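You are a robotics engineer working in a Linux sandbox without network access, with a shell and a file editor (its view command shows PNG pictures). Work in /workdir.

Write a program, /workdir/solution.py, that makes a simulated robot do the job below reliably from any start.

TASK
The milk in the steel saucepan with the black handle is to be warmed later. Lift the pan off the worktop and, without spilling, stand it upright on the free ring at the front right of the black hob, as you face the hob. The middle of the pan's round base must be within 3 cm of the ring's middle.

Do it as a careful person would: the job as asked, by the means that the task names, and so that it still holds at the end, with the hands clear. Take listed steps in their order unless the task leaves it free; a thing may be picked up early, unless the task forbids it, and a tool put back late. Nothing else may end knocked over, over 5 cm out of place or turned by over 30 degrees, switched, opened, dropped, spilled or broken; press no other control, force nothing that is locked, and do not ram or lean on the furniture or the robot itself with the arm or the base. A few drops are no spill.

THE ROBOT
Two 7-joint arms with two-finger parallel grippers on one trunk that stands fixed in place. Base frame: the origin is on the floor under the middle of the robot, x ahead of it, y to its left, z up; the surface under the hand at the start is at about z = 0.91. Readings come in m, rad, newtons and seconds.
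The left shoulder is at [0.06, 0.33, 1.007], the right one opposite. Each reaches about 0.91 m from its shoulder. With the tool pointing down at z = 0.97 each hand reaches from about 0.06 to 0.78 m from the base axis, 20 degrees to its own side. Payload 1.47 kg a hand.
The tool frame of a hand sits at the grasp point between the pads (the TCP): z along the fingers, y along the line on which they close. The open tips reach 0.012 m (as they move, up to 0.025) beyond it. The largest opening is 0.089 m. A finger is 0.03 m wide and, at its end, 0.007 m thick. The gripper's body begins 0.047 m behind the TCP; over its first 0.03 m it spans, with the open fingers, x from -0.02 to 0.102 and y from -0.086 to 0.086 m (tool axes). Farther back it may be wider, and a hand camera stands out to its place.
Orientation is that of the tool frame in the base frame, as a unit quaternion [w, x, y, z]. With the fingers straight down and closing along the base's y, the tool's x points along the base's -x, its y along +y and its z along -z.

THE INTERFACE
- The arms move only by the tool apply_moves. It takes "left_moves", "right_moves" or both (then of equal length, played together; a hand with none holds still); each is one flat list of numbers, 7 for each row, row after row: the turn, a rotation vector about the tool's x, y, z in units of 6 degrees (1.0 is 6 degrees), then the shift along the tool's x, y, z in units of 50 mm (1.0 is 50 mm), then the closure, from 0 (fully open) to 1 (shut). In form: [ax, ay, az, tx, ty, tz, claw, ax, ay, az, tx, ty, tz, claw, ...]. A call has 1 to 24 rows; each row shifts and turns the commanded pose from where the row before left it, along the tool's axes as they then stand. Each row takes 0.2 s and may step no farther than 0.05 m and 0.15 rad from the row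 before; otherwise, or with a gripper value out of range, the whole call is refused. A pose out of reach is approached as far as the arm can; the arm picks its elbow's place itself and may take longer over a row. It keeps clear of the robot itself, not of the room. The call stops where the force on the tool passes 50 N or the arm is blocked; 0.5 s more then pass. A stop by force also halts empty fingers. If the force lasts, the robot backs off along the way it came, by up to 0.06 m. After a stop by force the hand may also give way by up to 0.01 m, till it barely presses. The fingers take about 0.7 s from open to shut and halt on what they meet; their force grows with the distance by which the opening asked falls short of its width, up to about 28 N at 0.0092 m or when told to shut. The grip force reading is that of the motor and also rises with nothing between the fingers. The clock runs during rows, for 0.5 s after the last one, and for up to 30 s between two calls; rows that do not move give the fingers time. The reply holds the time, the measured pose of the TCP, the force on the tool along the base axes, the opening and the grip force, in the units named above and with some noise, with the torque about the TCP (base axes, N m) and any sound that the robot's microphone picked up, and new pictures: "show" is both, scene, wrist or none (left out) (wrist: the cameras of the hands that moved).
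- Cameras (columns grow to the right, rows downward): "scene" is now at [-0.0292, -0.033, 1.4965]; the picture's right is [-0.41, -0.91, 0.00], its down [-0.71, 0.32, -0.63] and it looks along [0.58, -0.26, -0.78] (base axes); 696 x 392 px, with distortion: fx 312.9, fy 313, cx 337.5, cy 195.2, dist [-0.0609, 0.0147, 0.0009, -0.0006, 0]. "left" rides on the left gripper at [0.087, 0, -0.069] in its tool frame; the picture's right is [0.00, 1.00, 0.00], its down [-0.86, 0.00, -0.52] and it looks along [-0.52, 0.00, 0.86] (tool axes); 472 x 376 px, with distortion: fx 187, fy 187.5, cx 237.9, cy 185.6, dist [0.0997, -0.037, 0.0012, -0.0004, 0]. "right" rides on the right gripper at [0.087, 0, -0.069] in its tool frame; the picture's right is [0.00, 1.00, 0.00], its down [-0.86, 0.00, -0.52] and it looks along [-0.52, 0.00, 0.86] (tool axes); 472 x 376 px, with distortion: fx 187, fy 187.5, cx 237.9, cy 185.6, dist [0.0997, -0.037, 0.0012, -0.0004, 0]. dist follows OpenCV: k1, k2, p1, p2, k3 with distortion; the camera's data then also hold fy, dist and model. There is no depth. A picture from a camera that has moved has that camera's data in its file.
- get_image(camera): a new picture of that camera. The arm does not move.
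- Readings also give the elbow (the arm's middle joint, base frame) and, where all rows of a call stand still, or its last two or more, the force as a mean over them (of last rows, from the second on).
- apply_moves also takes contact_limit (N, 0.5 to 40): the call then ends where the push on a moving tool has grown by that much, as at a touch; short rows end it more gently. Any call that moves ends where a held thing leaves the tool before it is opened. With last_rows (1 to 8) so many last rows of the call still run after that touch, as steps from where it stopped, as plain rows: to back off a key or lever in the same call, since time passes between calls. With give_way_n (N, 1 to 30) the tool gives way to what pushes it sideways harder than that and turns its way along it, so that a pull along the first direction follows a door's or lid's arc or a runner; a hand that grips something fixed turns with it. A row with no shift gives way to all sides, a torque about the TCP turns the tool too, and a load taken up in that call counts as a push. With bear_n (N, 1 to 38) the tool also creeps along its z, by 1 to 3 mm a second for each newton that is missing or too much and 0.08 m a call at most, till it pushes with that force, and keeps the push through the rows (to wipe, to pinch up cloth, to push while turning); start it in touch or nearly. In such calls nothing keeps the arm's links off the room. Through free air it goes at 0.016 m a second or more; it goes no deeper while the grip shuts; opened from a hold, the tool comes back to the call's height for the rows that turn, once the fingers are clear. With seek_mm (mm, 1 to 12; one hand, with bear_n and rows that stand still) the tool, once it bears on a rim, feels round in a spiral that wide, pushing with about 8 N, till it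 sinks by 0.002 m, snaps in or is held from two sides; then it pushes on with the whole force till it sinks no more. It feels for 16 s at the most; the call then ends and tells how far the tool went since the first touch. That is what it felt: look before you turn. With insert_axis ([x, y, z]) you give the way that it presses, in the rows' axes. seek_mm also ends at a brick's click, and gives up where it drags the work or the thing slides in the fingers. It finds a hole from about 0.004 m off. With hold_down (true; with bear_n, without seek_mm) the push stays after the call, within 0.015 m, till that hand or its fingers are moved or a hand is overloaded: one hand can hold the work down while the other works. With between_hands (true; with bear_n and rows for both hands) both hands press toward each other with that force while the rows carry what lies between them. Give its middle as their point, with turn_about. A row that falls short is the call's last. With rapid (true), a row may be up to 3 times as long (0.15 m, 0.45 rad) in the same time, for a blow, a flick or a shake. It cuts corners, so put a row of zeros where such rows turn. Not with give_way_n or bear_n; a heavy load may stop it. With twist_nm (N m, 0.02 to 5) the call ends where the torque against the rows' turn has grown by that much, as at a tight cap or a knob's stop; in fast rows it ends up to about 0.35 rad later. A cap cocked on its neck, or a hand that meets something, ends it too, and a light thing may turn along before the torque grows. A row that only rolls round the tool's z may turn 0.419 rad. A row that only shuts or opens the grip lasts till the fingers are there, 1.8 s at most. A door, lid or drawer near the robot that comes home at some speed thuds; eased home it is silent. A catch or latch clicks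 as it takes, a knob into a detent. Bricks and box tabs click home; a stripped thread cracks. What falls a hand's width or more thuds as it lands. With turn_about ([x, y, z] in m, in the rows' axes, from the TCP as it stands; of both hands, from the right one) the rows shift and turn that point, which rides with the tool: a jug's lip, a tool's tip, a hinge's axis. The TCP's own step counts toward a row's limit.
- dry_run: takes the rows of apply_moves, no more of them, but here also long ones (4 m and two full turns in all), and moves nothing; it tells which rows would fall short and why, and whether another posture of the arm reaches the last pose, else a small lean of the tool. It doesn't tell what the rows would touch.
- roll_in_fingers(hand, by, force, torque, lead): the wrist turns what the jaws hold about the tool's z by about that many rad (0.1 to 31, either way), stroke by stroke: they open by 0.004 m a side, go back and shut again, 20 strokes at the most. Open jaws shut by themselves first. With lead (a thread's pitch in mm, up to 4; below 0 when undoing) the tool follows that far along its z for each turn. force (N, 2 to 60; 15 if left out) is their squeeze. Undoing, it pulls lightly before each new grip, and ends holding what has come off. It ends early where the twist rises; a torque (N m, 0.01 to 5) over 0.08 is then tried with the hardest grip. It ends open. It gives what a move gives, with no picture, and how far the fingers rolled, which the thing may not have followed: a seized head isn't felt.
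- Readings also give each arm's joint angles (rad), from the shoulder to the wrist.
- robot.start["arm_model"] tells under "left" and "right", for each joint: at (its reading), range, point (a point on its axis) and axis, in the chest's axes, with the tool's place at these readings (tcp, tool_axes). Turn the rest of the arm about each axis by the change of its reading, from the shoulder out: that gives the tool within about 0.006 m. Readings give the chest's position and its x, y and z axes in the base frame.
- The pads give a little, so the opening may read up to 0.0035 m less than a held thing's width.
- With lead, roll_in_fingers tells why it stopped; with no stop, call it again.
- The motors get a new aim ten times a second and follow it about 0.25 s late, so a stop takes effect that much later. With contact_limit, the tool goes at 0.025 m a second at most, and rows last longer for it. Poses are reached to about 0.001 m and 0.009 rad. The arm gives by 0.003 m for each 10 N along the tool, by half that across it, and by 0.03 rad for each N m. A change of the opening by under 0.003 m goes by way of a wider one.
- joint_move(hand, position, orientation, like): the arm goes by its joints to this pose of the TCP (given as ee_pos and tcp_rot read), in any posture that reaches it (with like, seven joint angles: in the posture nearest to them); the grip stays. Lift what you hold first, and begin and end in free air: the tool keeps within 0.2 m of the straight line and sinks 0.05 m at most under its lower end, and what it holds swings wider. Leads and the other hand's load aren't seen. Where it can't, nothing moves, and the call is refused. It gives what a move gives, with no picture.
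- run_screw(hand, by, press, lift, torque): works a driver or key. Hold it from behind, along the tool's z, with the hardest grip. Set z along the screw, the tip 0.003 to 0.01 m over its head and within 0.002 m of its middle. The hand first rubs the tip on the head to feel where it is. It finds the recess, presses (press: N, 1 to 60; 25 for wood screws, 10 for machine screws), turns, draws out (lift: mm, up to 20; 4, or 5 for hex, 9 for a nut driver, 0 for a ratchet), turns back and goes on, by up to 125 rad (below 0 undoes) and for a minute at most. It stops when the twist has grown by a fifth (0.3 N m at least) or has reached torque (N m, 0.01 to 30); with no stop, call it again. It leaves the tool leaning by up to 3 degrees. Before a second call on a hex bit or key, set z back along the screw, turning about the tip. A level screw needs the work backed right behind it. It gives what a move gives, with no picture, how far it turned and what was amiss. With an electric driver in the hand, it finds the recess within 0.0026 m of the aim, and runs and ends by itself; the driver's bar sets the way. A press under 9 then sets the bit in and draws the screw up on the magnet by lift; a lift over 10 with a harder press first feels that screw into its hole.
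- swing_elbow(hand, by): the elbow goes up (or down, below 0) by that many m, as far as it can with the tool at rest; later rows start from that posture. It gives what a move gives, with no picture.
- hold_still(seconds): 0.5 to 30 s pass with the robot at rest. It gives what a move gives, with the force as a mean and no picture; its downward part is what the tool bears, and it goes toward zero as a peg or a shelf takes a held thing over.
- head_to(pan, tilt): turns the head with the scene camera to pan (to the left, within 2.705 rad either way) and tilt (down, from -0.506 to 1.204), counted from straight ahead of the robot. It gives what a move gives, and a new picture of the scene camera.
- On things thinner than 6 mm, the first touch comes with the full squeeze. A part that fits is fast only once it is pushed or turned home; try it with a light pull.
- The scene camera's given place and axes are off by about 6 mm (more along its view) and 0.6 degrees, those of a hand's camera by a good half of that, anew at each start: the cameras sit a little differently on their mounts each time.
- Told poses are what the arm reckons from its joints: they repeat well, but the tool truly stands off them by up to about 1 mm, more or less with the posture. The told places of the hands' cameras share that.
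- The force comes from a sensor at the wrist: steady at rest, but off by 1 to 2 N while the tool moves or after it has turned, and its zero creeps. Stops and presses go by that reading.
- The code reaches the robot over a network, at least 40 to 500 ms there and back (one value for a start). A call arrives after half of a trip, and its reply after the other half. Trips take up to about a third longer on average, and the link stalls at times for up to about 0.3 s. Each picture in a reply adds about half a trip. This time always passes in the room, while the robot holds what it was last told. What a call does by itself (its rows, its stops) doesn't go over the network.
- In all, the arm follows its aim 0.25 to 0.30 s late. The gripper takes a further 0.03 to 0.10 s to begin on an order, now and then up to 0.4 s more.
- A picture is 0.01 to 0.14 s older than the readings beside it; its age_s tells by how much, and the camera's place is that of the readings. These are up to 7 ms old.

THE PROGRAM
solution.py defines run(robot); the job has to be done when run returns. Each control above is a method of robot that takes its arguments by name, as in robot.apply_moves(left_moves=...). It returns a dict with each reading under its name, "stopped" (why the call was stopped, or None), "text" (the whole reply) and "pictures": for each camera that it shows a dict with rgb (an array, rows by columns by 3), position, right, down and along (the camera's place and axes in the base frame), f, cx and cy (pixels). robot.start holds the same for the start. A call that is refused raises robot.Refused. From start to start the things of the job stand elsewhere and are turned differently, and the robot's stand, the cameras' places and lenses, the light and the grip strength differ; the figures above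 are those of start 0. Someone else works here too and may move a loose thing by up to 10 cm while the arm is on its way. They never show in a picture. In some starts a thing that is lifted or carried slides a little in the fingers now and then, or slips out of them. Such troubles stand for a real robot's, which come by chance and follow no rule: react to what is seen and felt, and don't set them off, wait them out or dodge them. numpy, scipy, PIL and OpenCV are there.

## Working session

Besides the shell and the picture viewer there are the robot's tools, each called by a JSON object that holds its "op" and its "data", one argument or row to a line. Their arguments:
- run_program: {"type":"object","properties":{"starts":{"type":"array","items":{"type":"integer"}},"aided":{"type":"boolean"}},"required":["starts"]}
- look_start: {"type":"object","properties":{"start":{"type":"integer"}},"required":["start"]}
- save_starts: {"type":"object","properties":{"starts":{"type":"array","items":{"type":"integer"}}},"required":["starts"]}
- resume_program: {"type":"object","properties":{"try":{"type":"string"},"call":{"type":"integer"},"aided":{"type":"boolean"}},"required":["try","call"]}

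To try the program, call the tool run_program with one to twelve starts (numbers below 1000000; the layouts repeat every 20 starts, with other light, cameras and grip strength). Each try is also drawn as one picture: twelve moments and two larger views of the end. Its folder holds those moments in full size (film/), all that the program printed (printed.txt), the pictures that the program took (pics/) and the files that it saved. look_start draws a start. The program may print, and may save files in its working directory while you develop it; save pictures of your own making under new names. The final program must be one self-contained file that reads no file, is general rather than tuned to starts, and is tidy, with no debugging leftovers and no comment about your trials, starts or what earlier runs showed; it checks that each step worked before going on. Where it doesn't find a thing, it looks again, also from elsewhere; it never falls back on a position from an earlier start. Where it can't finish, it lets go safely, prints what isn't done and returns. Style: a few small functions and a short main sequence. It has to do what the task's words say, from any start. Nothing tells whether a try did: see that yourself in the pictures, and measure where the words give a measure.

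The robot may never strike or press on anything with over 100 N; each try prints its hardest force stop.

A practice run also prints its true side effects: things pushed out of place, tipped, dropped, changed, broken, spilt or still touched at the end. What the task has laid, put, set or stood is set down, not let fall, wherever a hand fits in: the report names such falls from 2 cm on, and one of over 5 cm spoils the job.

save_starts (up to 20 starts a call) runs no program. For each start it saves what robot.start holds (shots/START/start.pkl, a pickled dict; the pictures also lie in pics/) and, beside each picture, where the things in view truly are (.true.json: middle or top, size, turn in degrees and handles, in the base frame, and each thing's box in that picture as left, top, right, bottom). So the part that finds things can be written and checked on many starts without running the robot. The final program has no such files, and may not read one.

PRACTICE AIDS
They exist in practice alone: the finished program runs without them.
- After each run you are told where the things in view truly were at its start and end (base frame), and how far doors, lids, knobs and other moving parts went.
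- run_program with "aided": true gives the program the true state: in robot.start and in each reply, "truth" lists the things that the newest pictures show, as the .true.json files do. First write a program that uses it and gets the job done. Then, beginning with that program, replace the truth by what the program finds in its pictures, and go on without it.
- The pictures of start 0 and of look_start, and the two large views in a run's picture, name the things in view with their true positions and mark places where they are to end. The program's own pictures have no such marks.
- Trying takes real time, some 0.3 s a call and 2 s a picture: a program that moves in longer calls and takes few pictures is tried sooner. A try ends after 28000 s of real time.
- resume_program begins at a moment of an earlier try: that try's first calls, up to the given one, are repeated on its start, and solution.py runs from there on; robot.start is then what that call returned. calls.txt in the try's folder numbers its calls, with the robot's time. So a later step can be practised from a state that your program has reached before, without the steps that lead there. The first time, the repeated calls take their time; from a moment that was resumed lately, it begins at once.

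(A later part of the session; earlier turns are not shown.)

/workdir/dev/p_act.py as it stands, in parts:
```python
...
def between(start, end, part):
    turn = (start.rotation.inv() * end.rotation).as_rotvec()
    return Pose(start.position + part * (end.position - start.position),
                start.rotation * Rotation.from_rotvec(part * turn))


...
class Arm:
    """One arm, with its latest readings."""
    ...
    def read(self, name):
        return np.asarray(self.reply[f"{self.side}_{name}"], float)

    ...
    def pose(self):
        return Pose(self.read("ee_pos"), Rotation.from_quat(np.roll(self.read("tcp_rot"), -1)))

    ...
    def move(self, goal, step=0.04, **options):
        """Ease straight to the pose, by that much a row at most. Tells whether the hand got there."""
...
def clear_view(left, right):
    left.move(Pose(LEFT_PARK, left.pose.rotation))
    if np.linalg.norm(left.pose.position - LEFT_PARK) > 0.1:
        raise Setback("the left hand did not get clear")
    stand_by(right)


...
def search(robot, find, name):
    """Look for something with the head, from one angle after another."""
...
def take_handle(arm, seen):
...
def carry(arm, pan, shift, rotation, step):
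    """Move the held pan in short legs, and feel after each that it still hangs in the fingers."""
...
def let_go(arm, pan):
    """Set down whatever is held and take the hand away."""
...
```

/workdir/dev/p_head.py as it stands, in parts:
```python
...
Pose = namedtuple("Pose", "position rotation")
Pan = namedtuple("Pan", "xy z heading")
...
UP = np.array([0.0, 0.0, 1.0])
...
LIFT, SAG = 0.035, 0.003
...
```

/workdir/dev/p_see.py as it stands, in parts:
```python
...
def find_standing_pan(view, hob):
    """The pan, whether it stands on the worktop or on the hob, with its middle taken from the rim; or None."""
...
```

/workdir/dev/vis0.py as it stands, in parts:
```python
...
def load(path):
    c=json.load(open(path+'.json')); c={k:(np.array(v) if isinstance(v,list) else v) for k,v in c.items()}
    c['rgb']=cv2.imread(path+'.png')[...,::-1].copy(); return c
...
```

```bash
cd /workdir; python3 - <<'E'
import json,glob,os
for s in range(20):
    f=glob.glob(f'shots/{s}/**/*scene*.true.json',recursive=True)
    if not f: continue
    T=json.load(open(f[0]))
    T=T['things'] if isinstance(T,dict) else T
    o=[]
    for t in T:
        p=t.get('centre') or t.get('middle') or t.get('top')
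        if any(w in t['name'] for w in ('pan','mug','spoon','front right')) or t['name'] in('kettle','lid'):
            o.append('%s %.2f,%.2f y%d'%(t['name'][:8],p[0],p[1],round(t.get('yaw',0))))
    print(s,' | '.join(sorted(o)))
E
cat dev/sim.py; cat runs/017_start319/log.txt | cut -c1-220 | head -90
```

```text
0 hob fron 0.58,0.08 y-90 | kettle 0.76,-0.41 y-90 | lid 0.82,-0.19 y-90 | milk pan 0.54,-0.25 y-90 | mug 0.56,-0.47 y-90 | teaspoon 0.42,-0.40 y-80
1 hob fron 0.53,0.13 y-90 | kettle 0.71,-0.36 y-90 | lid 0.77,-0.14 y-90 | milk pan 0.49,-0.19 y-90 | mug 0.51,-0.42 y-90 | teaspoon 0.37,-0.35 y-80
2 hob fron 0.58,0.18 y-90 | milk pan 0.57,-0.11 y-90 | mug 0.56,-0.37 y-90 | teaspoon 0.42,-0.30 y-80
3 hob fron 0.53,0.13 y-90 | lid 0.77,-0.14 y-90 | milk pan 0.50,-0.17 y-90 | mug 0.51,-0.42 y-90 | teaspoon 0.37,-0.35 y-80
4 hob fron 0.63,0.13 y-90 | milk pan 0.61,-0.17 y-90 | mug 0.61,-0.42 y-90 | teaspoon 0.47,-0.35 y-80
5 hob fron 0.58,0.13 y-90 | milk pan 0.56,-0.19 y-90 | mug 0.56,-0.42 y-90 | teaspoon 0.42,-0.35 y-80
6 hob fron 0.53,0.08 y-90 | lid 0.77,-0.19 y-90 | milk pan 0.49,-0.23 y-90 | mug 0.51,-0.47 y-90 | teaspoon 0.37,-0.40 y-80
7 hob fron 0.63,0.18 y-90 | milk pan 0.59,-0.12 y-90 | mug 0.61,-0.37 y-90 | teaspoon 0.47,-0.30 y-80
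8 hob fron 0.53,0.13 y-90 | lid 0.77,-0.14 y-90 | milk pan 0.49,-0.20 y-90 | mug 0.51,-0.42 y-90 | teaspoon 0.37,-0.35 y-80
9 hob fron 0.58,0.13 y-90 | milk pan 0.56,-0.16 y-90 | mug 0.56,-0.42 y-90 | teaspoon 0.42,-0.35 y-80
10 hob fron 0.58,0.13 y-90 | milk pan 0.55,-0.17 y-90 | mug 0.56,-0.42 y-90 | teaspoon 0.42,-0.35 y-80
11 hob fron 0.58,0.13 y-90 | milk pan 0.54,-0.20 y-90 | mug 0.56,-0.42 y-90 | teaspoon 0.42,-0.35 y-80
12 hob fron 0.58,0.08 y-90 | milk pan 0.55,-0.23 y-90 | mug 0.56,-0.47 y-90 | teaspoon 0.42,-0.40 y-80
13 hob fron 0.63,0.13 y-90 | milk pan 0.62,-0.18 y-90 | mug 0.61,-0.42 y-90 | teaspoon 0.47,-0.35 y-80
14 hob fron 0.63,0.13 y-90 | milk pan 0.58,-0.20 y-90 | mug 0.61,-0.42 y-90 | teaspoon 0.47,-0.35 y-80
15 hob fron 0.53,0.13 y-90 | lid 0.77,-0.14 y-90 | milk pan 0.52,-0.19 y-90 | mug 0.51,-0.42 y-90 | teaspoon 0.37,-0.35 y-80
16 hob fron 0.53,0.13 y-90 | kettle 0.71,-0.36 y-90 | lid 0.77,-0.14 y-90 | milk pan 0.49,-0.20 y-90 | mug 0.51,-0.42 y-90 | teaspoon 0.37,-0.35 y-80
17 hob fron 0.63,0.13 y-90 | milk pan 0.59,-0.17 y-90 | mug 0.61,-0.42 y-90 | teaspoon 0.47,-0.35 y-80
18 hob fron 0.63,0.08 y-90 | milk pan 0.63,-0.23 y-90 | teaspoon 0.47,-0.40 y-80
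19 hob fron 0.63,0.13 y-90 | milk pan 0.60,-0.20 y-90 | mug 0.61,-0.42 y-90 | teaspoon 0.47,-0.35 y-80
import sys; sys.path.insert(0,'dev')
from ik import *
DBG={}
exec(open('/workdir/dev/p_head.py').read()+open('/workdir/dev/p_see.py').read()+open('/workdir/dev/p_act.py').read())
np.set_printoptions(precision=2,suppress=True,linewidth=200)
M=S['arm_model']['right']; lo,hi=np.array(M['range']).T
def jac(q):
    R=np.eye(3); t=np.array([0,0,1.007]); P=[];A=[]
    for a,p,ax,qi in zip(M['at'],M['point'],M['axis'],q):
        ax=np.array(ax)/np.linalg.norm(ax); p=np.array(p); P.append(R@p+t); A.append(R@ax)
        Ri=Rot.from_rotvec(ax*(qi-a)).as_matrix(); t=t+R@(p-Ri@p); R=R@Ri
    tcp=R@np.array(M['tcp'])+t; P=np.array(P);A=np.array(A)
    return tcp,R@np.array(M['tool_axes']).T,np.r_[np.cross(A,tcp-P).T,A.T],P
def follow(q,goal,n=25):
    p0,R0,_,_=jac(q); R0=Rot.from_matrix(R0); rv=(R0.inv()*goal.rotation).as_rotvec()
    for t in np.linspace(0,1,n+1)[1:]:
        p=p0+t*(goal.position-p0); R=R0*Rot.from_rotvec(rv*t)
        for _ in range(4):
            a,b,J,_=jac(q); e=np.r_[p-a,(R*Rot.from_matrix(b).inv()).as_rotvec()]
            q=np.clip(q+J.T@np.linalg.solve(J@J.T+1e-5*np.eye(6),e),lo,hi)
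    return q
def solve(goal,like):
    return ik(goal.position,goal.rotation.as_matrix(),np.array(like,float))
if __name__=='__main__':
  for xy,ring in (([0.618,-0.09],[0.627,0.129]),([0.637,-0.152],[0.627,0.079]),([0.497,-0.159],[0.527,0.079]),([0.591,-0.041],[0.627,0.179])):
    pan=Pan(np.array(xy),0.91,-np.pi/2); hold=hand_pose(pan,GRIP_OUT,12,30); end=shifted(hold,np.r_[np.array(ring)-xy,0.035])
    q=np.array([0.15,-0.1,0,1.2,0,2.0,-1.4]); out=[]
    for g in (hand_pose(pan,0.012,70,30,0.173),hand_pose(pan,GRIP_OUT,32,30,0.06),hold,end): q=follow(q,g); out.append(q)
    print(*out)
    q,e=solve(shifted(hand_pose(pan,GRIP_OUT,12,30,0.06),0.09*UP),[0.2,-0.2,0,2.7,-0.7,-0.5,-1.3]); out=[q]
    for g in (hand_pose(pan,GRIP_OUT,12,30,0.06),hold,end): q=follow(q,g); out.append(q)
    print('   J',*out)
  0.0 run<_run_code start [] p[0.372,-0.122,1.201] F[0.0,0.0,0.0] T[0.0,0.0,0.0] gap 0.0888/0.1 q[1.0,-0.3,-0.3,1.6,-0.1,1.8,-2.5]
  3.2 clear_view<run apply_moves [13]
 -1.0 can_reach<rise dry_run [1] every row is in reach
  4.5 rise<stand_by apply_moves [2] p[0.372,-0.122,1.24] F[0.3,0.2,0.1] T[-0.03,0.03,0.0] gap 0.0888/0.0 q[1.0,-0.2,-0.3,1.4,-0.1,1.9,-2.5]
  6.5 swing<stand_by joint_move ['right'] p[0.42,-0.27,1.28] F[0.0,0.0,0.0] T[-0.01,0.01,0.01] gap 0.0888/0.0 q[0.2,-0.1,-0.0,1.2,-0.0,2.0,-1.4]
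  7.8 search<run head_to [0.0,0.8]
      dbg {'ring': [0.799, 0.3], 'find_hob1': [0.624, 0.142]}
 11.5 search<run head_to [0.0,0.8]
      dbg {'pan': [0.477, 0.636, 0.557], 'find_pan1': [0.594, -0.112, -89.835], 'rim': 0.484, 'find_rim3': [0.594, -0.111]}
 14.8 measure_closely<take_handle apply_moves [9] p[0.539,-0.169,1.104] F[-0.4,0.1,0.1] T[-0.03,-0.03,-0.01] gap 0.0888/0.0 q[0.3,-0.2,-0.0,2.0,0.2,1.0,-1.6]
 -1.0 check_unmoved<measure_closely get_image ['scene']
      dbg {'rim': 0.487, 'find_rim1': [0.594, -0.11]}
 16.4 measure_closely<take_handle hold_still [0.5] p[0.539,-0.169,1.104] F[0.0,0.3,0.2] T[-0.07,0.01,0.0] gap 0.0888/0.0 q[0.3,-0.2,-0.0,2.0,0.2,1.0,-1.6]
 -1.0 measure_closely<take_handle get_image ['right']
      dbg {'pads': [0.625, 1.028, 2.842, -2.354], 'pan': [0.448, 0.701, 0.575], 'find_pan2': [0.598, -0.121, -90.086]}
 -1.0 can_reach<rise dry_run [1] every row is in reach
 20.1 rise<turn_sideways apply_moves [6] p[0.538,-0.169,1.239] F[-0.4,0.3,-0.1] T[-0.06,-0.04,-0.02] gap 0.0888/0.1 q[0.2,-0.1,-0.0,1.5,0.2,1.4,-1.5]
 23.9 swing<turn_sideways joint_move ['right'] p[0.544,-0.265,1.24] F[-0.1,0.1,-0.3] T[0.01,-0.02,-0.01] gap 0.0888/0.0 q[0.0,-0.1,-0.4,1.8,-1.8,-1.1,-0.2]
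 -1.0 can_reach<plan_way_in dry_run [2] every row is in reach
 34.2 take_handle<run apply_moves [9,5] p[0.548,-0.261,1.004] F[-0.3,0.0,-0.2] T[0.01,-0.05,-0.01] gap 0.0888/0.1 q[0.1,-0.1,-0.4,2.6,-1.2,-0.7,-0.9]
 -1.0 check_unmoved<take_handle get_image ['scene']
      dbg {'rim': 0.491, 'find_rim1': [0.594, -0.111]}
 36.3 grip<take_handle apply_moves [3] p[0.548,-0.261,1.004] F[0.0,-0.1,-0.3] T[0.02,-0.05,0.01] gap 0.0521/0.0 q[0.1,-0.1,-0.4,2.6,-1.2,-0.7,-0.9]
 39.3 take_handle<run apply_moves [3,5] p[0.595,-0.238,0.976] F[-0.3,0.2,0.0] T[0.0,0.0,-0.03] gap 0.0521/0.1 q[0.1,0.3,-0.2,2.5,-0.7,-1.0,-1.4]
 -1.0 check_unmoved<take_handle get_image ['scene']
      dbg {'rim': 0.5, 'find_rim1': [0.594, -0.11]}
 41.4 grip<take_handle apply_moves [3] p[0.595,-0.239,0.975] F[-0.6,0.3,0.1] T[-0.27,-0.06,-0.01] gap 0.0191/28.4 q[0.1,0.3,-0.2,2.5,-0.7,-1.0,-1.4]
 43.8 carry<bring_over_ring apply_moves [9] p[0.595,-0.24,1.01] F[-0.2,0.1,-6.4] T[-0.62,0.02,-0.02] gap 0.0191/27.8 q[0.0,0.2,-0.2,2.5,-0.8,-0.9,-1.3]
 46.7 carry<bring_over_ring apply_moves [11] p[0.606,-0.155,1.01] F[0.3,-0.1,-6.3] T[-0.64,0.06,0.04] gap 0.0191/28.3 q[0.2,0.2,-0.1,2.5,-0.4,-0.8,-1.5]
 49.5 carry<bring_over_ring apply_moves [11] p[0.614,-0.071,1.01] F[0.1,0.2,-6.3] T[-0.65,0.05,-0.02] gap 0.0191/28.0 q[0.4,0.2,-0.0,2.4,-0.1,-0.8,-1.6]
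 53.2 carry<bring_over_ring apply_moves [11] p[0.624,0.013,1.011] F[-0.2,-0.1,-6.3] T[-0.65,0.05,0.0] gap 0.0191/27.2 q[0.6,0.4,-0.0,2.2,0.2,-0.7,-1.8]
 -1.0 bring_over_ring<run get_image ['scene']
      dbg {'rim': 0.79, 'find_rim1': [0.63, 0.146]}
 54.7 carry<bring_over_ring apply_moves [2] p[0.618,0.01,1.01] F[0.0,-0.2,-6.1] T[-0.65,0.08,0.04] gap 0.0191/28.3 q[0.6,0.4,-0.0,2.2,0.2,-0.7,-1.8]
 -1.0 bring_over_ring<run get_image ['scene']
      dbg {'rim': 0.788, 'find_rim1': [0.625, 0.143]}
 56.0 set_down<let_go apply_moves [1,5] p[0.619,0.01,1.008] F[-0.1,-0.2,-6.2] T[-0.62,0.05,0.01] gap 0.0191/27.7 q[0.6,0.4,-0.0,2.2,0.2,-0.7,-1.8]
 56.8 set_down<let_go apply_moves [1,5] p[0.618,0.01,1.004] F[0.0,0.1,-6.7] T[-0.66,0.01,-0.01] gap 0.0191/27.7 q[0.6,0.4,-0.0,2.2,0.2,-0.7,-1.8]
 57.7 set_down<let_go apply_moves [1,5] p[0.619,0.011,1.003] F[-0.1,-0.1,-6.1] T[-0.65,0.07,0.0] gap 0.0191/27.6 q[0.6,0.4,-0.0,2.2,0.2,-0.7,-1.8]
 58.5 set_down<let_go apply_moves [1,5] p[0.618,0.01,1.001] F[0.2,0.0,-6.3] T[-0.63,0.06,0.03] gap 0.0191/28.0 q[0.6,0.4,-0.0,2.2,0.2,-0.7,-1.8]
 59.5 set_down<let_go apply_moves [1,5] p[0.619,0.011,0.998] F[0.1,-0.3,-6.7] T[-0.6,0.01,0.06] gap 0.0191/28.0 q[0.6,0.4,-0.0,2.2,0.2,-0.7,-1.8]
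 60.4 set_down<let_go apply_moves [1,5] p[0.618,0.01,0.995] F[0.0,0.3,-6.4] T[-0.64,0.04,-0.04] gap 0.0191/27.8 q[0.6,0.4,-0.0,2.2,0.2,-0.8,-1.8]
 61.2 set_down<let_go apply_moves [1,5] p[0.618,0.01,0.993] F[0.1,-0.2,-6.3] T[-0.63,0.04,0.03] gap 0.0191/27.7 q[0.6,0.4,-0.0,2.2,0.2,-0.8,-1.8]
 62.1 set_down<let_go apply_moves [1,5] p[0.618,0.011,0.99] F[0.1,0.3,-6.8] T[-0.62,-0.02,-0.03] gap 0.0191/27.7 q[0.6,0.4,-0.0,2.2,0.2,-0.8,-1.8]
 62.9 set_down<let_go apply_moves [1,5] p[0.619,0.01,0.988] F[-0.1,-0.4,-6.3] T[-0.63,0.04,0.03] gap 0.0191/27.4 q[0.6,0.4,-0.0,2.2,0.2,-0.8,-1.8]
 63.8 set_down<let_go apply_moves [1,5] p[0.618,0.01,0.985] F[-0.1,0.2,-6.2] T[-0.64,0.05,-0.03] gap 0.0191/27.9 q[0.6,0.4,-0.0,2.2,0.2,-0.8,-1.8]
 64.6 set_down<let_go apply_moves [1,5] p[0.618,0.011,0.983] F[0.2,0.4,-6.5] T[-0.64,0.04,0.01] gap 0.0191/28.2 q[0.6,0.4,-0.0,2.2,0.2,-0.8,-1.8]
 65.5 set_down<let_go apply_moves [1,5] p[0.619,0.01,0.981] F[0.1,0.2,-3.7] T[-0.46,-0.05,0.01] gap 0.0191/27.7 q[0.6,0.4,-0.0,2.2,0.2,-0.8,-1.8]
 66.8 set_down<let_go apply_moves [1,5] p[0.618,0.01,0.981] F[0.4,0.0,-2.5] T[-0.34,-0.17,-0.03] gap 0.0189/27.9 q[0.6,0.4,-0.0,2.2,0.2,-0.8,-1.8] STOP stopped in row 1 (right hand): the force on the tool changed by as m
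 67.9 set_down<let_go apply_moves [1,5] p[0.618,0.01,0.98] F[0.9,0.5,-1.6] T[-0.31,-0.12,0.03] gap 0.0189/27.9 q[0.6,0.4,-0.0,2.2,0.2,-0.8,-1.8] STOP stopped in row 1 (right hand): the force on the tool changed by as muc
 69.1 set_down<let_go apply_moves [1,5] p[0.619,0.01,0.981] F[0.1,0.6,-1.9] T[-0.2,-0.25,0.01] gap 0.0189/27.5 q[0.6,0.4,-0.0,2.2,0.2,-0.8,-1.8] STOP stopped in row 1 (right hand): the force on the tool changed by as muc
 73.5 grip<set_down apply_moves [8] p[0.619,0.01,0.98] F[-0.4,0.1,-0.3] T[0.02,-0.05,-0.05] gap 0.0517/0.0 q[0.6,0.4,-0.0,2.2,0.2,-0.8,-1.8]
 -1.0 can_reach<draw_back dry_run [1] every row is in reach
 75.5 draw_back<let_go apply_moves [6] p[0.544,0.01,0.992] F[0.1,0.1,0.0] T[0.0,0.01,0.0] gap 0.0517/0.0 q[0.8,0.3,0.0,2.4,0.4,-0.9,-1.9]
 -1.0 can_reach<rise dry_run [1] every row is in reach
 78.5 rise<stand_by apply_moves [10] p[0.544,0.01,1.239] F[-0.2,0.1,-0.4] T[0.04,-0.04,-0.03] gap 0.0517/0.1 q[0.8,-0.0,-0.5,1.7,-2.0,-0.5,0.2]
 82.3 swing<stand_by joint_move ['right'] p[0.42,-0.27,1.28] F[-0.3,0.4,0.2] T[-0.05,-0.04,-0.01] gap 0.0517/0.1 q[0.2,-0.1,-0.1,1.2,-0.0,2.0,-1.4]
 84.0 grip<let_go apply_moves [3] p[0.42,-0.27,1.28] F[-0.1,0.5,0.3] T[-0.07,-0.01,0.0] gap 0.0888/0.1 q[0.2,-0.1,-0.1,1.2,-0.0,2.0,-1.4]
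 85.1 search<run head_to [0.0,0.8]
      dbg {'pan': [0.696, 0.432, 0.564, 0.223], 'find_pan1': [0.629, 0.143, -88.259], 'rim': 0.733, 'find_rim3': [0.621, 0.142]}
 87.1 _run_code<_run_module_as_main end [] p[0.42,-0.27,1.28] F[-0.3,0.3,0.5] T[-0.04,-0.05,0.0] gap 0.0888/0.0 q[0.2,-0.1,-0.1,1.2,-0.0,2.0,-1.4]
```

```bash
cd /workdir; cat > dev/p_disp.py <<'E'


def displaced(robot, dx, dy, dyaw):
    left, right = Arm(robot, "left"), Arm(robot, "right")
    clear_view(left, right)
    hob = search(robot, find_hob, "hob")
    seen = search(robot, lambda view: find_standing_pan(view, hob), "pan")
    take_handle(right, seen)
    rot = right.pose.rotation
    carry(right, seen, LIFT * UP, rot, 0.006)
    R = Rotation.from_euler("z", dyaw, degrees=True)
    mid = np.r_[seen.xy, right.pose.position[2]]
    goal = Pose(mid + [dx, dy, 0] + R.apply(right.pose.position - mid), R * rot)
    s0 = right.pose
    for k in range(1, 5):
        right.move(between(s0, goal, k / 4), 0.008)
    new = Pan(seen.xy + [dx, dy], seen.z, seen.heading + np.radians(dyaw))
    let_go(right, new)
    print("displaced", dx, dy, dyaw)
    robot.start = right.reply

_plain = run
def run(robot):
    k = int(abs(robot.start["left_ee_pos"][0]) * 1e4) % len(CASES)
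    displaced(robot, *CASES[k])
    _plain(robot)
E
cat > dev/disp.sh <<'E'
#!/bin/bash
cd /workdir; (cat dev/p_head.py dev/p_see.py dev/p_act.py dev/p_disp.py dev/p_log.py; echo; echo "CASES = $1") > solution.py
E
chmod +x dev/disp.sh; dev/disp.sh '[(-0.095,0,0)]'; python3 -c "import ast;ast.parse(open('solution.py').read())"
```

```text
(no output)
```

{"op": "run_program", "data": {
  "starts": [6,16]
}}

```text
start 6: the program ran to its end; ended at 156 s after 94 calls; force stops 0; side effects: none; picture: runs/018_start6/film.png
truly, at the start (base frame, m): milk pan middle [0.493, -0.234, 0.959], turned -90.0 degrees; hob front right ring top [0.527, 0.079, 0.916], turned -90.0 degrees; hob four zone key middle [0.372, 0.097, 0.916], slid to -0.0 (shut 0.0, open 0.002); hob three zone key middle [0.372, 0.137, 0.916], slid to -0.0 (shut 0.0, open 0.002); hob two zone key middle [0.372, 0.177, 0.916], slid to -0.0 (shut 0.0, open 0.002); hob one zone key middle [0.372, 0.217, 0.916], slid to -0.0 (shut 0.0, open 0.002); hob plus key middle [0.372, 0.277, 0.916], slid to -0.0 (shut 0.0, open 0.002); teaspoon middle [0.37, -0.4, 0.917], turned -80.0 degrees; hob minus key middle [0.372, 0.317, 0.916], slid to -0.0 (shut 0.0, open 0.002); oven temperature dial middle [0.265, 0.057, 0.816], turned to 0.0 degrees (shut 0.0, open 260.0); hob power key middle [0.372, 0.357, 0.916], slid to -0.0 (shut 0.0, open 0.002); mug middle [0.51, -0.468, 0.957], turned -90.0 degrees; lid middle [0.77, -0.19, 1.063], turned -90.0 degrees
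truly, at the end (base frame, m): milk pan middle [0.521, 0.008, 0.965], turned -98.0 degrees; hob front right ring top [0.527, 0.079, 0.916], turned -90.0 degrees; hob power key middle [0.372, 0.357, 0.916], slid to -0.0 (shut 0.0, open 0.002); kettle lid middle [0.71, -0.386, 1.125], turned to -0.0 degrees (shut 0.0, open 82.0); hob minus key middle [0.372, 0.317, 0.916], slid to -0.0 (shut 0.0, open 0.002); hob plus key middle [0.372, 0.277, 0.916], slid to -0.0 (shut 0.0, open 0.002); mug middle [0.51, -0.468, 0.957], turned -90.0 degrees; teaspoon middle [0.37, -0.4, 0.917], turned -80.0 degrees; oven mode dial middle [0.265, 0.397, 0.816], turned to 0.0 degrees (shut 0.0, open 270.0); hob one zone key middle [0.372, 0.217, 0.916], slid to -0.0 (shut 0.0, open 0.002); lid middle [0.77, -0.19, 1.063], turned -90.0 degrees; kettle switch middle [0.613, -0.438, 0.948], turned to 0.0 degrees (shut 0.0, open 14.0); kettle middle [0.71, -0.414, 1.024], turned -90.0 degrees; hob two zone key middle [0.372, 0.177, 0.916], slid to -0.0 (shut 0.0, open 0.002)
truly, parts that move: hob four zone key slides from 0 (shut) to 2 (open) mm: -0 at the start, -0 to -0 on the way, -0 at the end; hob three zone key slides from 0 (shut) to 2 (open) mm: -0 at the start, -0 to -0 on the way, -0 at the end; hob two zone key slides from 0 (shut) to 2 (open) mm: -0 at the start, -0 to -0 on the way, -0 at the end; hob one zone key slides from 0 (shut) to 2 (open) mm: -0 at the start, -0 to -0 on the way, -0 at the end; hob plus key slides from 0 (shut) to 2 (open) mm: -0 at the start, -0 to -0 on the way, -0 at the end; hob minus key slides from 0 (shut) to 2 (open) mm: -0 at the start, -0 to -0 on the way, -0 at the end; oven temperature dial turns from 0 (shut) to 260 (open) degrees: 0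 at the start, 0 to 0 on the way, 0 at the end; hob power key slides from 0 (shut) to 2 (open) mm: -0 at the start, -0 to -0 on the way, -0 at the end
displaced -0.095 0 0
Done: the pan stands 7 mm from the middle of the ring.

start 16: the program ran to its end; ended at 228 s after 164 calls; force stops 0; side effects: none; picture: runs/018_start16/film.png
truly, at the start (base frame, m): milk pan middle [0.488, -0.195, 0.959], turned -90.0 degrees; hob front right ring top [0.527, 0.129, 0.916], turned -90.0 degrees; hob four zone key middle [0.372, 0.147, 0.916], slid to -0.0 (shut 0.0, open 0.002); hob three zone key middle [0.372, 0.187, 0.916], slid to -0.0 (shut 0.0, open 0.002); hob two zone key middle [0.372, 0.227, 0.916], slid to -0.0 (shut 0.0, open 0.002); hob one zone key middle [0.372, 0.267, 0.916], slid to -0.0 (shut 0.0, open 0.002); hob plus key middle [0.372, 0.327, 0.916], slid to -0.0 (shut 0.0, open 0.002); teaspoon middle [0.37, -0.35, 0.917], turned -80.0 degrees; hob minus key middle [0.372, 0.367, 0.916], slid to -0.0 (shut 0.0, open 0.002); hob power key middle [0.372, 0.407, 0.916], slid to -0.0 (shut 0.0, open 0.002); mug middle [0.51, -0.418, 0.957], turned -90.0 degrees; oven temperature dial middle [0.265, 0.107, 0.816], turned to 0.0 degrees (shut 0.0, open 260.0); lid middle [0.77, -0.14, 1.063], turned -90.0 degrees; kettle middle [0.71, -0.364, 1.024], turned -90.0 degrees; coffee jar middle [0.77, -0.14, 0.991], turned -90.0 degrees; oven mode dial middle [0.265, 0.447, 0.816], turned to 0.0 degrees (shut 0.0, open 270.0)
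truly, at the end (base frame, m): milk pan middle [0.37, -0.19, 0.959], turned -112.0 degrees; hob front right ring top [0.527, 0.129, 0.916], turned -90.0 degrees; hob power key middle [0.372, 0.407, 0.916], slid to -0.0 (shut 0.0, open 0.002); kettle lid middle [0.71, -0.336, 1.125], turned to -0.0 degrees (shut 0.0, open 82.0); hob minus key middle [0.372, 0.367, 0.916], slid to -0.0 (shut 0.0, open 0.002); hob plus key middle [0.372, 0.327, 0.916], slid to -0.0 (shut 0.0, open 0.002); mug middle [0.51, -0.418, 0.957], turned -90.0 degrees; teaspoon middle [0.37, -0.35, 0.917], turned -80.0 degrees; hob one zone key middle [0.372, 0.267, 0.916], slid to -0.0 (shut 0.0, open 0.002); kettle switch middle [0.613, -0.388, 0.948], turned to 0.0 degrees (shut 0.0, open 14.0); oven mode dial middle [0.265, 0.447, 0.816], turned to 0.0 degrees (shut 0.0, open 270.0); hob two zone key middle [0.372, 0.227, 0.916], slid to -0.0 (shut 0.0, open 0.002); kettle middle [0.71, -0.364, 1.024], turned -90.0 degrees; lid middle [0.77, -0.14, 1.063], turned -90.0 degrees; hob three zone key middle [0.372, 0.187, 0.916], slid to -0.0 (shut 0.0, open 0.002)
truly, parts that move: hob four zone key slides from 0 (shut) to 2 (open) mm: -0 at the start, -0 to -0 on the way, -0 at the end; hob three zone key slides from 0 (shut) to 2 (open) mm: -0 at the start, -0 to -0 on the way, -0 at the end; hob two zone key slides from 0 (shut) to 2 (open) mm: -0 at the start, -0 to -0 on the way, -0 at the end; hob one zone key slides from 0 (shut) to 2 (open) mm: -0 at the start, -0 to -0 on the way, -0 at the end; hob plus key slides from 0 (shut) to 2 (open) mm: -0 at the start, -0 to -0 on the way, -0 at the end; hob minus key slides from 0 (shut) to 2 (open) mm: -0 at the start, -0 to -0 on the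 way, -0 at the end; hob power key slides from 0 (shut) to 2 (open) mm: -0 at the start, -0 to -0 on the way, -0 at the end; oven temperature dial turns from 0 (shut) to 260 (open) degrees: 0 at the start, 0 to 0 on the way, 0 at the end
displaced -0.095 0 0
Starting over: the handle is out of reach.
Starting over: the handle is out of reach.
Starting over: the handle is out of reach.
Starting over: the handle is out of reach.
Starting over: the handle is out of reach.
Starting over: the handle is out of reach.
Not done: the pan stands 28.1 cm from the middle of the ring.
```

```bash
cd /workdir; grep -v 'set_down<let_go' runs/018_start16/log.txt | cut -c1-260 | sed -n 14,75p
```

```text
 -1.0 measure_closely<take_handle get_image ['right']
      dbg {'pads': [0.627, 1.731, -1.643, -5.784], 'pan': [0.416, 0.67, 0.543], 'find_pan2': [0.489, -0.121, -90.07]}
 -1.0 can_reach<rise dry_run [1] every row is in reach
 20.6 rise<turn_sideways apply_moves [6] p[0.442,-0.169,1.24] F[0.3,0.3,0.3] T[-0.04,0.03,-0.01] gap 0.0888/0.1 q[0.3,-0.4,0.0,1.8,0.2,1.4,-1.4]
 24.2 swing<turn_sideways joint_move ['right'] p[0.435,-0.266,1.24] F[-0.1,0.3,-0.3] T[0.02,-0.01,-0.05] gap 0.0888/0.1 q[-0.1,-0.4,-0.3,2.1,-2.0,-1.1,-0.2]
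 -1.0 can_reach<plan_way_in dry_run [2] every row is in reach
 34.4 take_handle<displaced apply_moves [9,5] p[0.44,-0.262,1.004] F[-0.2,-0.3,-0.2] T[0.03,-0.04,0.02] gap 0.0888/0.0 q[-0.0,-0.4,-0.4,2.9,-1.4,-0.6,-0.9]
 -1.0 check_unmoved<take_handle get_image ['scene']
      dbg {'rim': 0.477, 'find_rim1': [0.494, -0.109]}
 36.5 grip<take_handle apply_moves [3] p[0.44,-0.262,1.004] F[0.0,-0.1,-0.4] T[0.02,-0.04,0.0] gap 0.0521/0.1 q[-0.0,-0.4,-0.4,2.9,-1.4,-0.6,-0.9]
 39.5 take_handle<displaced apply_moves [3,5] p[0.486,-0.24,0.975] F[-0.5,-0.2,0.3] T[-0.02,0.0,0.0] gap 0.0521/0.0 q[0.0,0.0,-0.2,2.9,-0.7,-1.1,-1.6]
 -1.0 check_unmoved<take_handle get_image ['scene']
      dbg {'rim': 0.487, 'find_rim1': [0.495, -0.109]}
 41.6 grip<take_handle apply_moves [3] p[0.487,-0.24,0.976] F[0.1,0.2,3.1] T[0.01,-0.13,-0.01] gap 0.0196/27.7 q[0.0,0.0,-0.2,2.9,-0.7,-1.1,-1.6]
 44.0 carry<displaced apply_moves [9] p[0.487,-0.24,1.009] F[0.1,0.1,-5.9] T[-0.69,0.09,-0.02] gap 0.0193/27.5 q[0.0,-0.1,-0.2,2.9,-0.8,-1.0,-1.4]
 45.6 displaced<run apply_moves [5] p[0.463,-0.24,1.009] F[0.0,-0.1,-6.3] T[-0.64,0.04,0.02] gap 0.0193/28.1 q[0.0,-0.2,-0.2,3.0,-0.8,-0.9,-1.4]
 47.6 displaced<run apply_moves [5] p[0.44,-0.239,1.01] F[-0.4,0.0,-6.3] T[-0.65,0.04,-0.02] gap 0.0193/27.7 q[-0.0,-0.3,-0.2,3.1,-0.9,-0.9,-1.5]
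 49.2 displaced<run apply_moves [5] p[0.416,-0.24,1.008] F[-0.2,-0.2,-6.2] T[-0.67,0.08,-0.01] gap 0.0196/27.6 q[-0.1,-0.4,-0.3,3.1,-0.9,-0.9,-1.4]
 50.9 displaced<run apply_moves [5] p[0.392,-0.24,1.01] F[0.1,-0.2,-6.1] T[-0.68,0.11,0.0] gap 0.0196/27.7 q[-0.7,-0.5,0.3,3.2,-1.1,-1.1,-1.2]
 66.9 grip<set_down apply_moves [8] p[0.392,-0.24,1.006] F[0.0,-0.7,-2.9] T[-0.04,-0.05,-0.02] gap 0.0521/1.4 q[-0.8,-0.5,0.4,3.2,-1.1,-1.2,-1.2]
 -1.0 can_reach<draw_back dry_run [1] right hand would fall short: row 1 (row 1: the arm would meet the robot's body; short by 0.076 m and 0.0 rad; no clear posture reaches the last pose f
 -1.0 can_reach<draw_back dry_run [1] every row is in reach
 70.5 draw_back<let_go apply_moves [6] p[0.317,-0.241,1.017] F[-0.2,-0.8,0.2] T[0.05,0.01,0.07] gap 0.0515/0.0 q[-1.0,-1.1,0.2,3.0,-1.9,-1.2,-0.4]
 -1.0 can_reach<rise dry_run [1] every row is in reach
 73.8 rise<stand_by apply_moves [9] p[0.317,-0.241,1.241] F[0.0,-0.5,-0.1] T[0.05,0.0,0.05] gap 0.0515/0.1 q[-0.6,-0.7,0.0,2.1,-2.1,-1.5,0.1]
 78.8 swing<stand_by joint_move ['right'] p[0.42,-0.27,1.279] F[-0.3,-0.2,0.0] T[0.02,-0.06,-0.01] gap 0.0515/0.1 q[0.2,-0.1,-0.1,1.2,-0.0,2.0,-1.4]
 80.4 grip<let_go apply_moves [3] p[0.42,-0.27,1.28] F[-0.3,-0.6,-0.1] T[0.07,-0.04,0.0] gap 0.0885/0.1 q[0.2,-0.1,-0.1,1.2,-0.0,2.0,-1.4]
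 81.2 clear_view<run apply_moves [1]
 -1.0 can_reach<rise dry_run [1] every row is in reach
 82.2 rise<stand_by apply_moves [1] p[0.42,-0.27,1.28] F[-0.3,-0.5,0.0] T[0.04,-0.04,0.01] gap 0.0885/0.0 q[0.2,-0.1,-0.1,1.2,-0.0,2.0,-1.4]
 83.0 swing<stand_by joint_move ['right'] p[0.42,-0.27,1.28] F[-0.2,-0.4,-0.1] T[0.04,-0.02,0.01] gap 0.0885/0.1 q[0.2,-0.1,-0.1,1.2,-0.0,2.0,-1.4]
 84.2 search<run head_to [0.0,0.8]
      dbg {'ring': [0.785, 0.294], 'find_hob1': [0.532, 0.14]}
 87.0 search<run head_to [0.0,0.8]
      dbg {'pan': [0.492, 0.754, 0.623], 'find_pan1': [0.405, -0.111, -110.936], 'rim': 0.491, 'find_rim3': [0.405, -0.111]}
 90.3 measure_closely<take_handle apply_moves [9] p[0.334,-0.145,1.104] F[-0.4,0.1,-0.4] T[-0.01,-0.05,0.01] gap 0.0885/0.0 q[0.3,-0.9,0.3,2.5,0.2,1.1,-0.9]
 -1.0 check_unmoved<measure_closely get_image ['scene']
      dbg {'rim': 0.384, 'find_rim1': [0.406, -0.11]}
 91.8 measure_closely<take_handle hold_still [0.5] p[0.335,-0.146,1.105] F[-0.2,-0.4,0.2] T[0.04,-0.02,0.02] gap 0.0885/0.1 q[0.3,-0.9,0.3,2.5,0.2,1.1,-0.9]
 -1.0 measure_closely<take_handle get_image ['right']
      dbg {'pads': [0.569, 0.231, -2.015, -5.534], 'pan': [0.446, 0.72, 0.583], 'find_pan2': [0.399, -0.122, -111.537]}
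 -1.0 can_reach<rise dry_run [1] every row is in reach
 95.1 rise<turn_sideways apply_moves [6] p[0.335,-0.146,1.24] F[-0.7,-0.2,-0.3] T[0.02,-0.11,0.0] gap 0.0885/0.0 q[0.2,-0.7,0.2,2.0,0.1,1.5,-0.9]
REFUSED joint_move it found no way there; nothing moved
 96.7 swing<turn_sideways apply_moves [4] p[0.322,-0.173,1.239] F[-0.3,-0.3,-0.2] T[0.03,-0.05,0.02] gap 0.0885/0.0 q[0.3,-1.0,0.2,2.2,0.0,1.2,-1.1]
100.2 swing<turn_sideways joint_move ['right'] p[0.295,-0.236,1.24] F[-0.3,-0.2,-0.1] T[0.02,-0.03,0.01] gap 0.0885/0.0 q[-0.5,-1.1,-0.1,2.4,-2.2,-1.0,0.4]
 -1.0 can_reach<plan_way_in dry_run [2] right hand would fall short: row 2 (row 2: the arm would meet the robot's body; short by 0.03 m and 0.122 rad; no clear posture reaches the last pose 
 -1.0 can_reach<plan_way_in dry_run [2] right hand would fall short: row 2 (row 2: the arm would meet the robot's body; short by 0.03 m and 0.122 rad; no clear posture reaches the last pose 
 -1.0 can_reach<plan_way_in dry_run [2] right hand would fall short: row 2 (row 2: the arm would meet the robot's body; short by 0.03 m and 0.122 rad; no clear posture reaches the last pose 
 -1.0 can_reach<plan_way_in dry_run [2] right hand would fall short: row 2 (row 2: the arm would meet the robot's body; short by 0.038 m and 0.157 rad; no clear posture reaches the last pose
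 -1.0 can_reach<rise dry_run [1] every row is in reach
102.4 rise<stand_by apply_moves [5] p[0.296,-0.236,1.24] F[-0.2,-0.2,-0.3] T[0.04,-0.03,0.02] gap 0.0885/0.1 q[-0.2,-0.9,-0.3,2.4,-2.2,-1.1,0.1]
106.9 swing<stand_by joint_move ['right'] p[0.42,-0.27,1.28] F[-0.5,-0.4,-0.1] T[0.05,-0.05,0.01] gap 0.0885/0.0 q[0.2,-0.1,0.0,1.2,-0.0,2.0,-1.4]
108.1 grip<let_go apply_moves [3] p[0.42,-0.27,1.279] F[-0.6,-0.5,-0.2] T[0.06,-0.09,0.01] gap 0.0885/0.0 q[0.2,-0.1,0.0,1.2,-0.0,2.0,-1.4]
109.2 search<run head_to [0.0,0.8]
      dbg {'pan': [0.486, 0.751, 0.618], 'find_pan1': [0.405, -0.11, -110.901], 'rim': 0.486, 'find_rim3': [0.405, -0.111]}
112.6 measure_closely<take_handle apply_moves [9] p[0.334,-0.145,1.106] F[-0.5,-0.4,0.0] T[0.04,-0.07,0.01] gap 0.0885/0.2 q[0.3,-0.9,0.3,2.5,0.2,1.1,-0.9]
 -1.0 check_unmoved<measure_closely get_image ['scene']
      dbg {'rim': 0.388, 'find_rim1': [0.406, -0.11]}
114.1 measure_closely<take_handle hold_still [0.5] p[0.334,-0.145,1.106] F[-0.7,-0.6,0.2] T[0.06,-0.1,0.02] gap 0.0885/0.0 q[0.3,-0.9,0.3,2.5,0.2,1.1,-0.9]
 -1.0 measure_closely<take_handle get_image ['right']
      dbg {'pads': [0.563, 0.274, -1.788, -5.476], 'pan': [0.452, 0.693, 0.573], 'find_pan2': [0.4, -0.121, -111.626]}
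```

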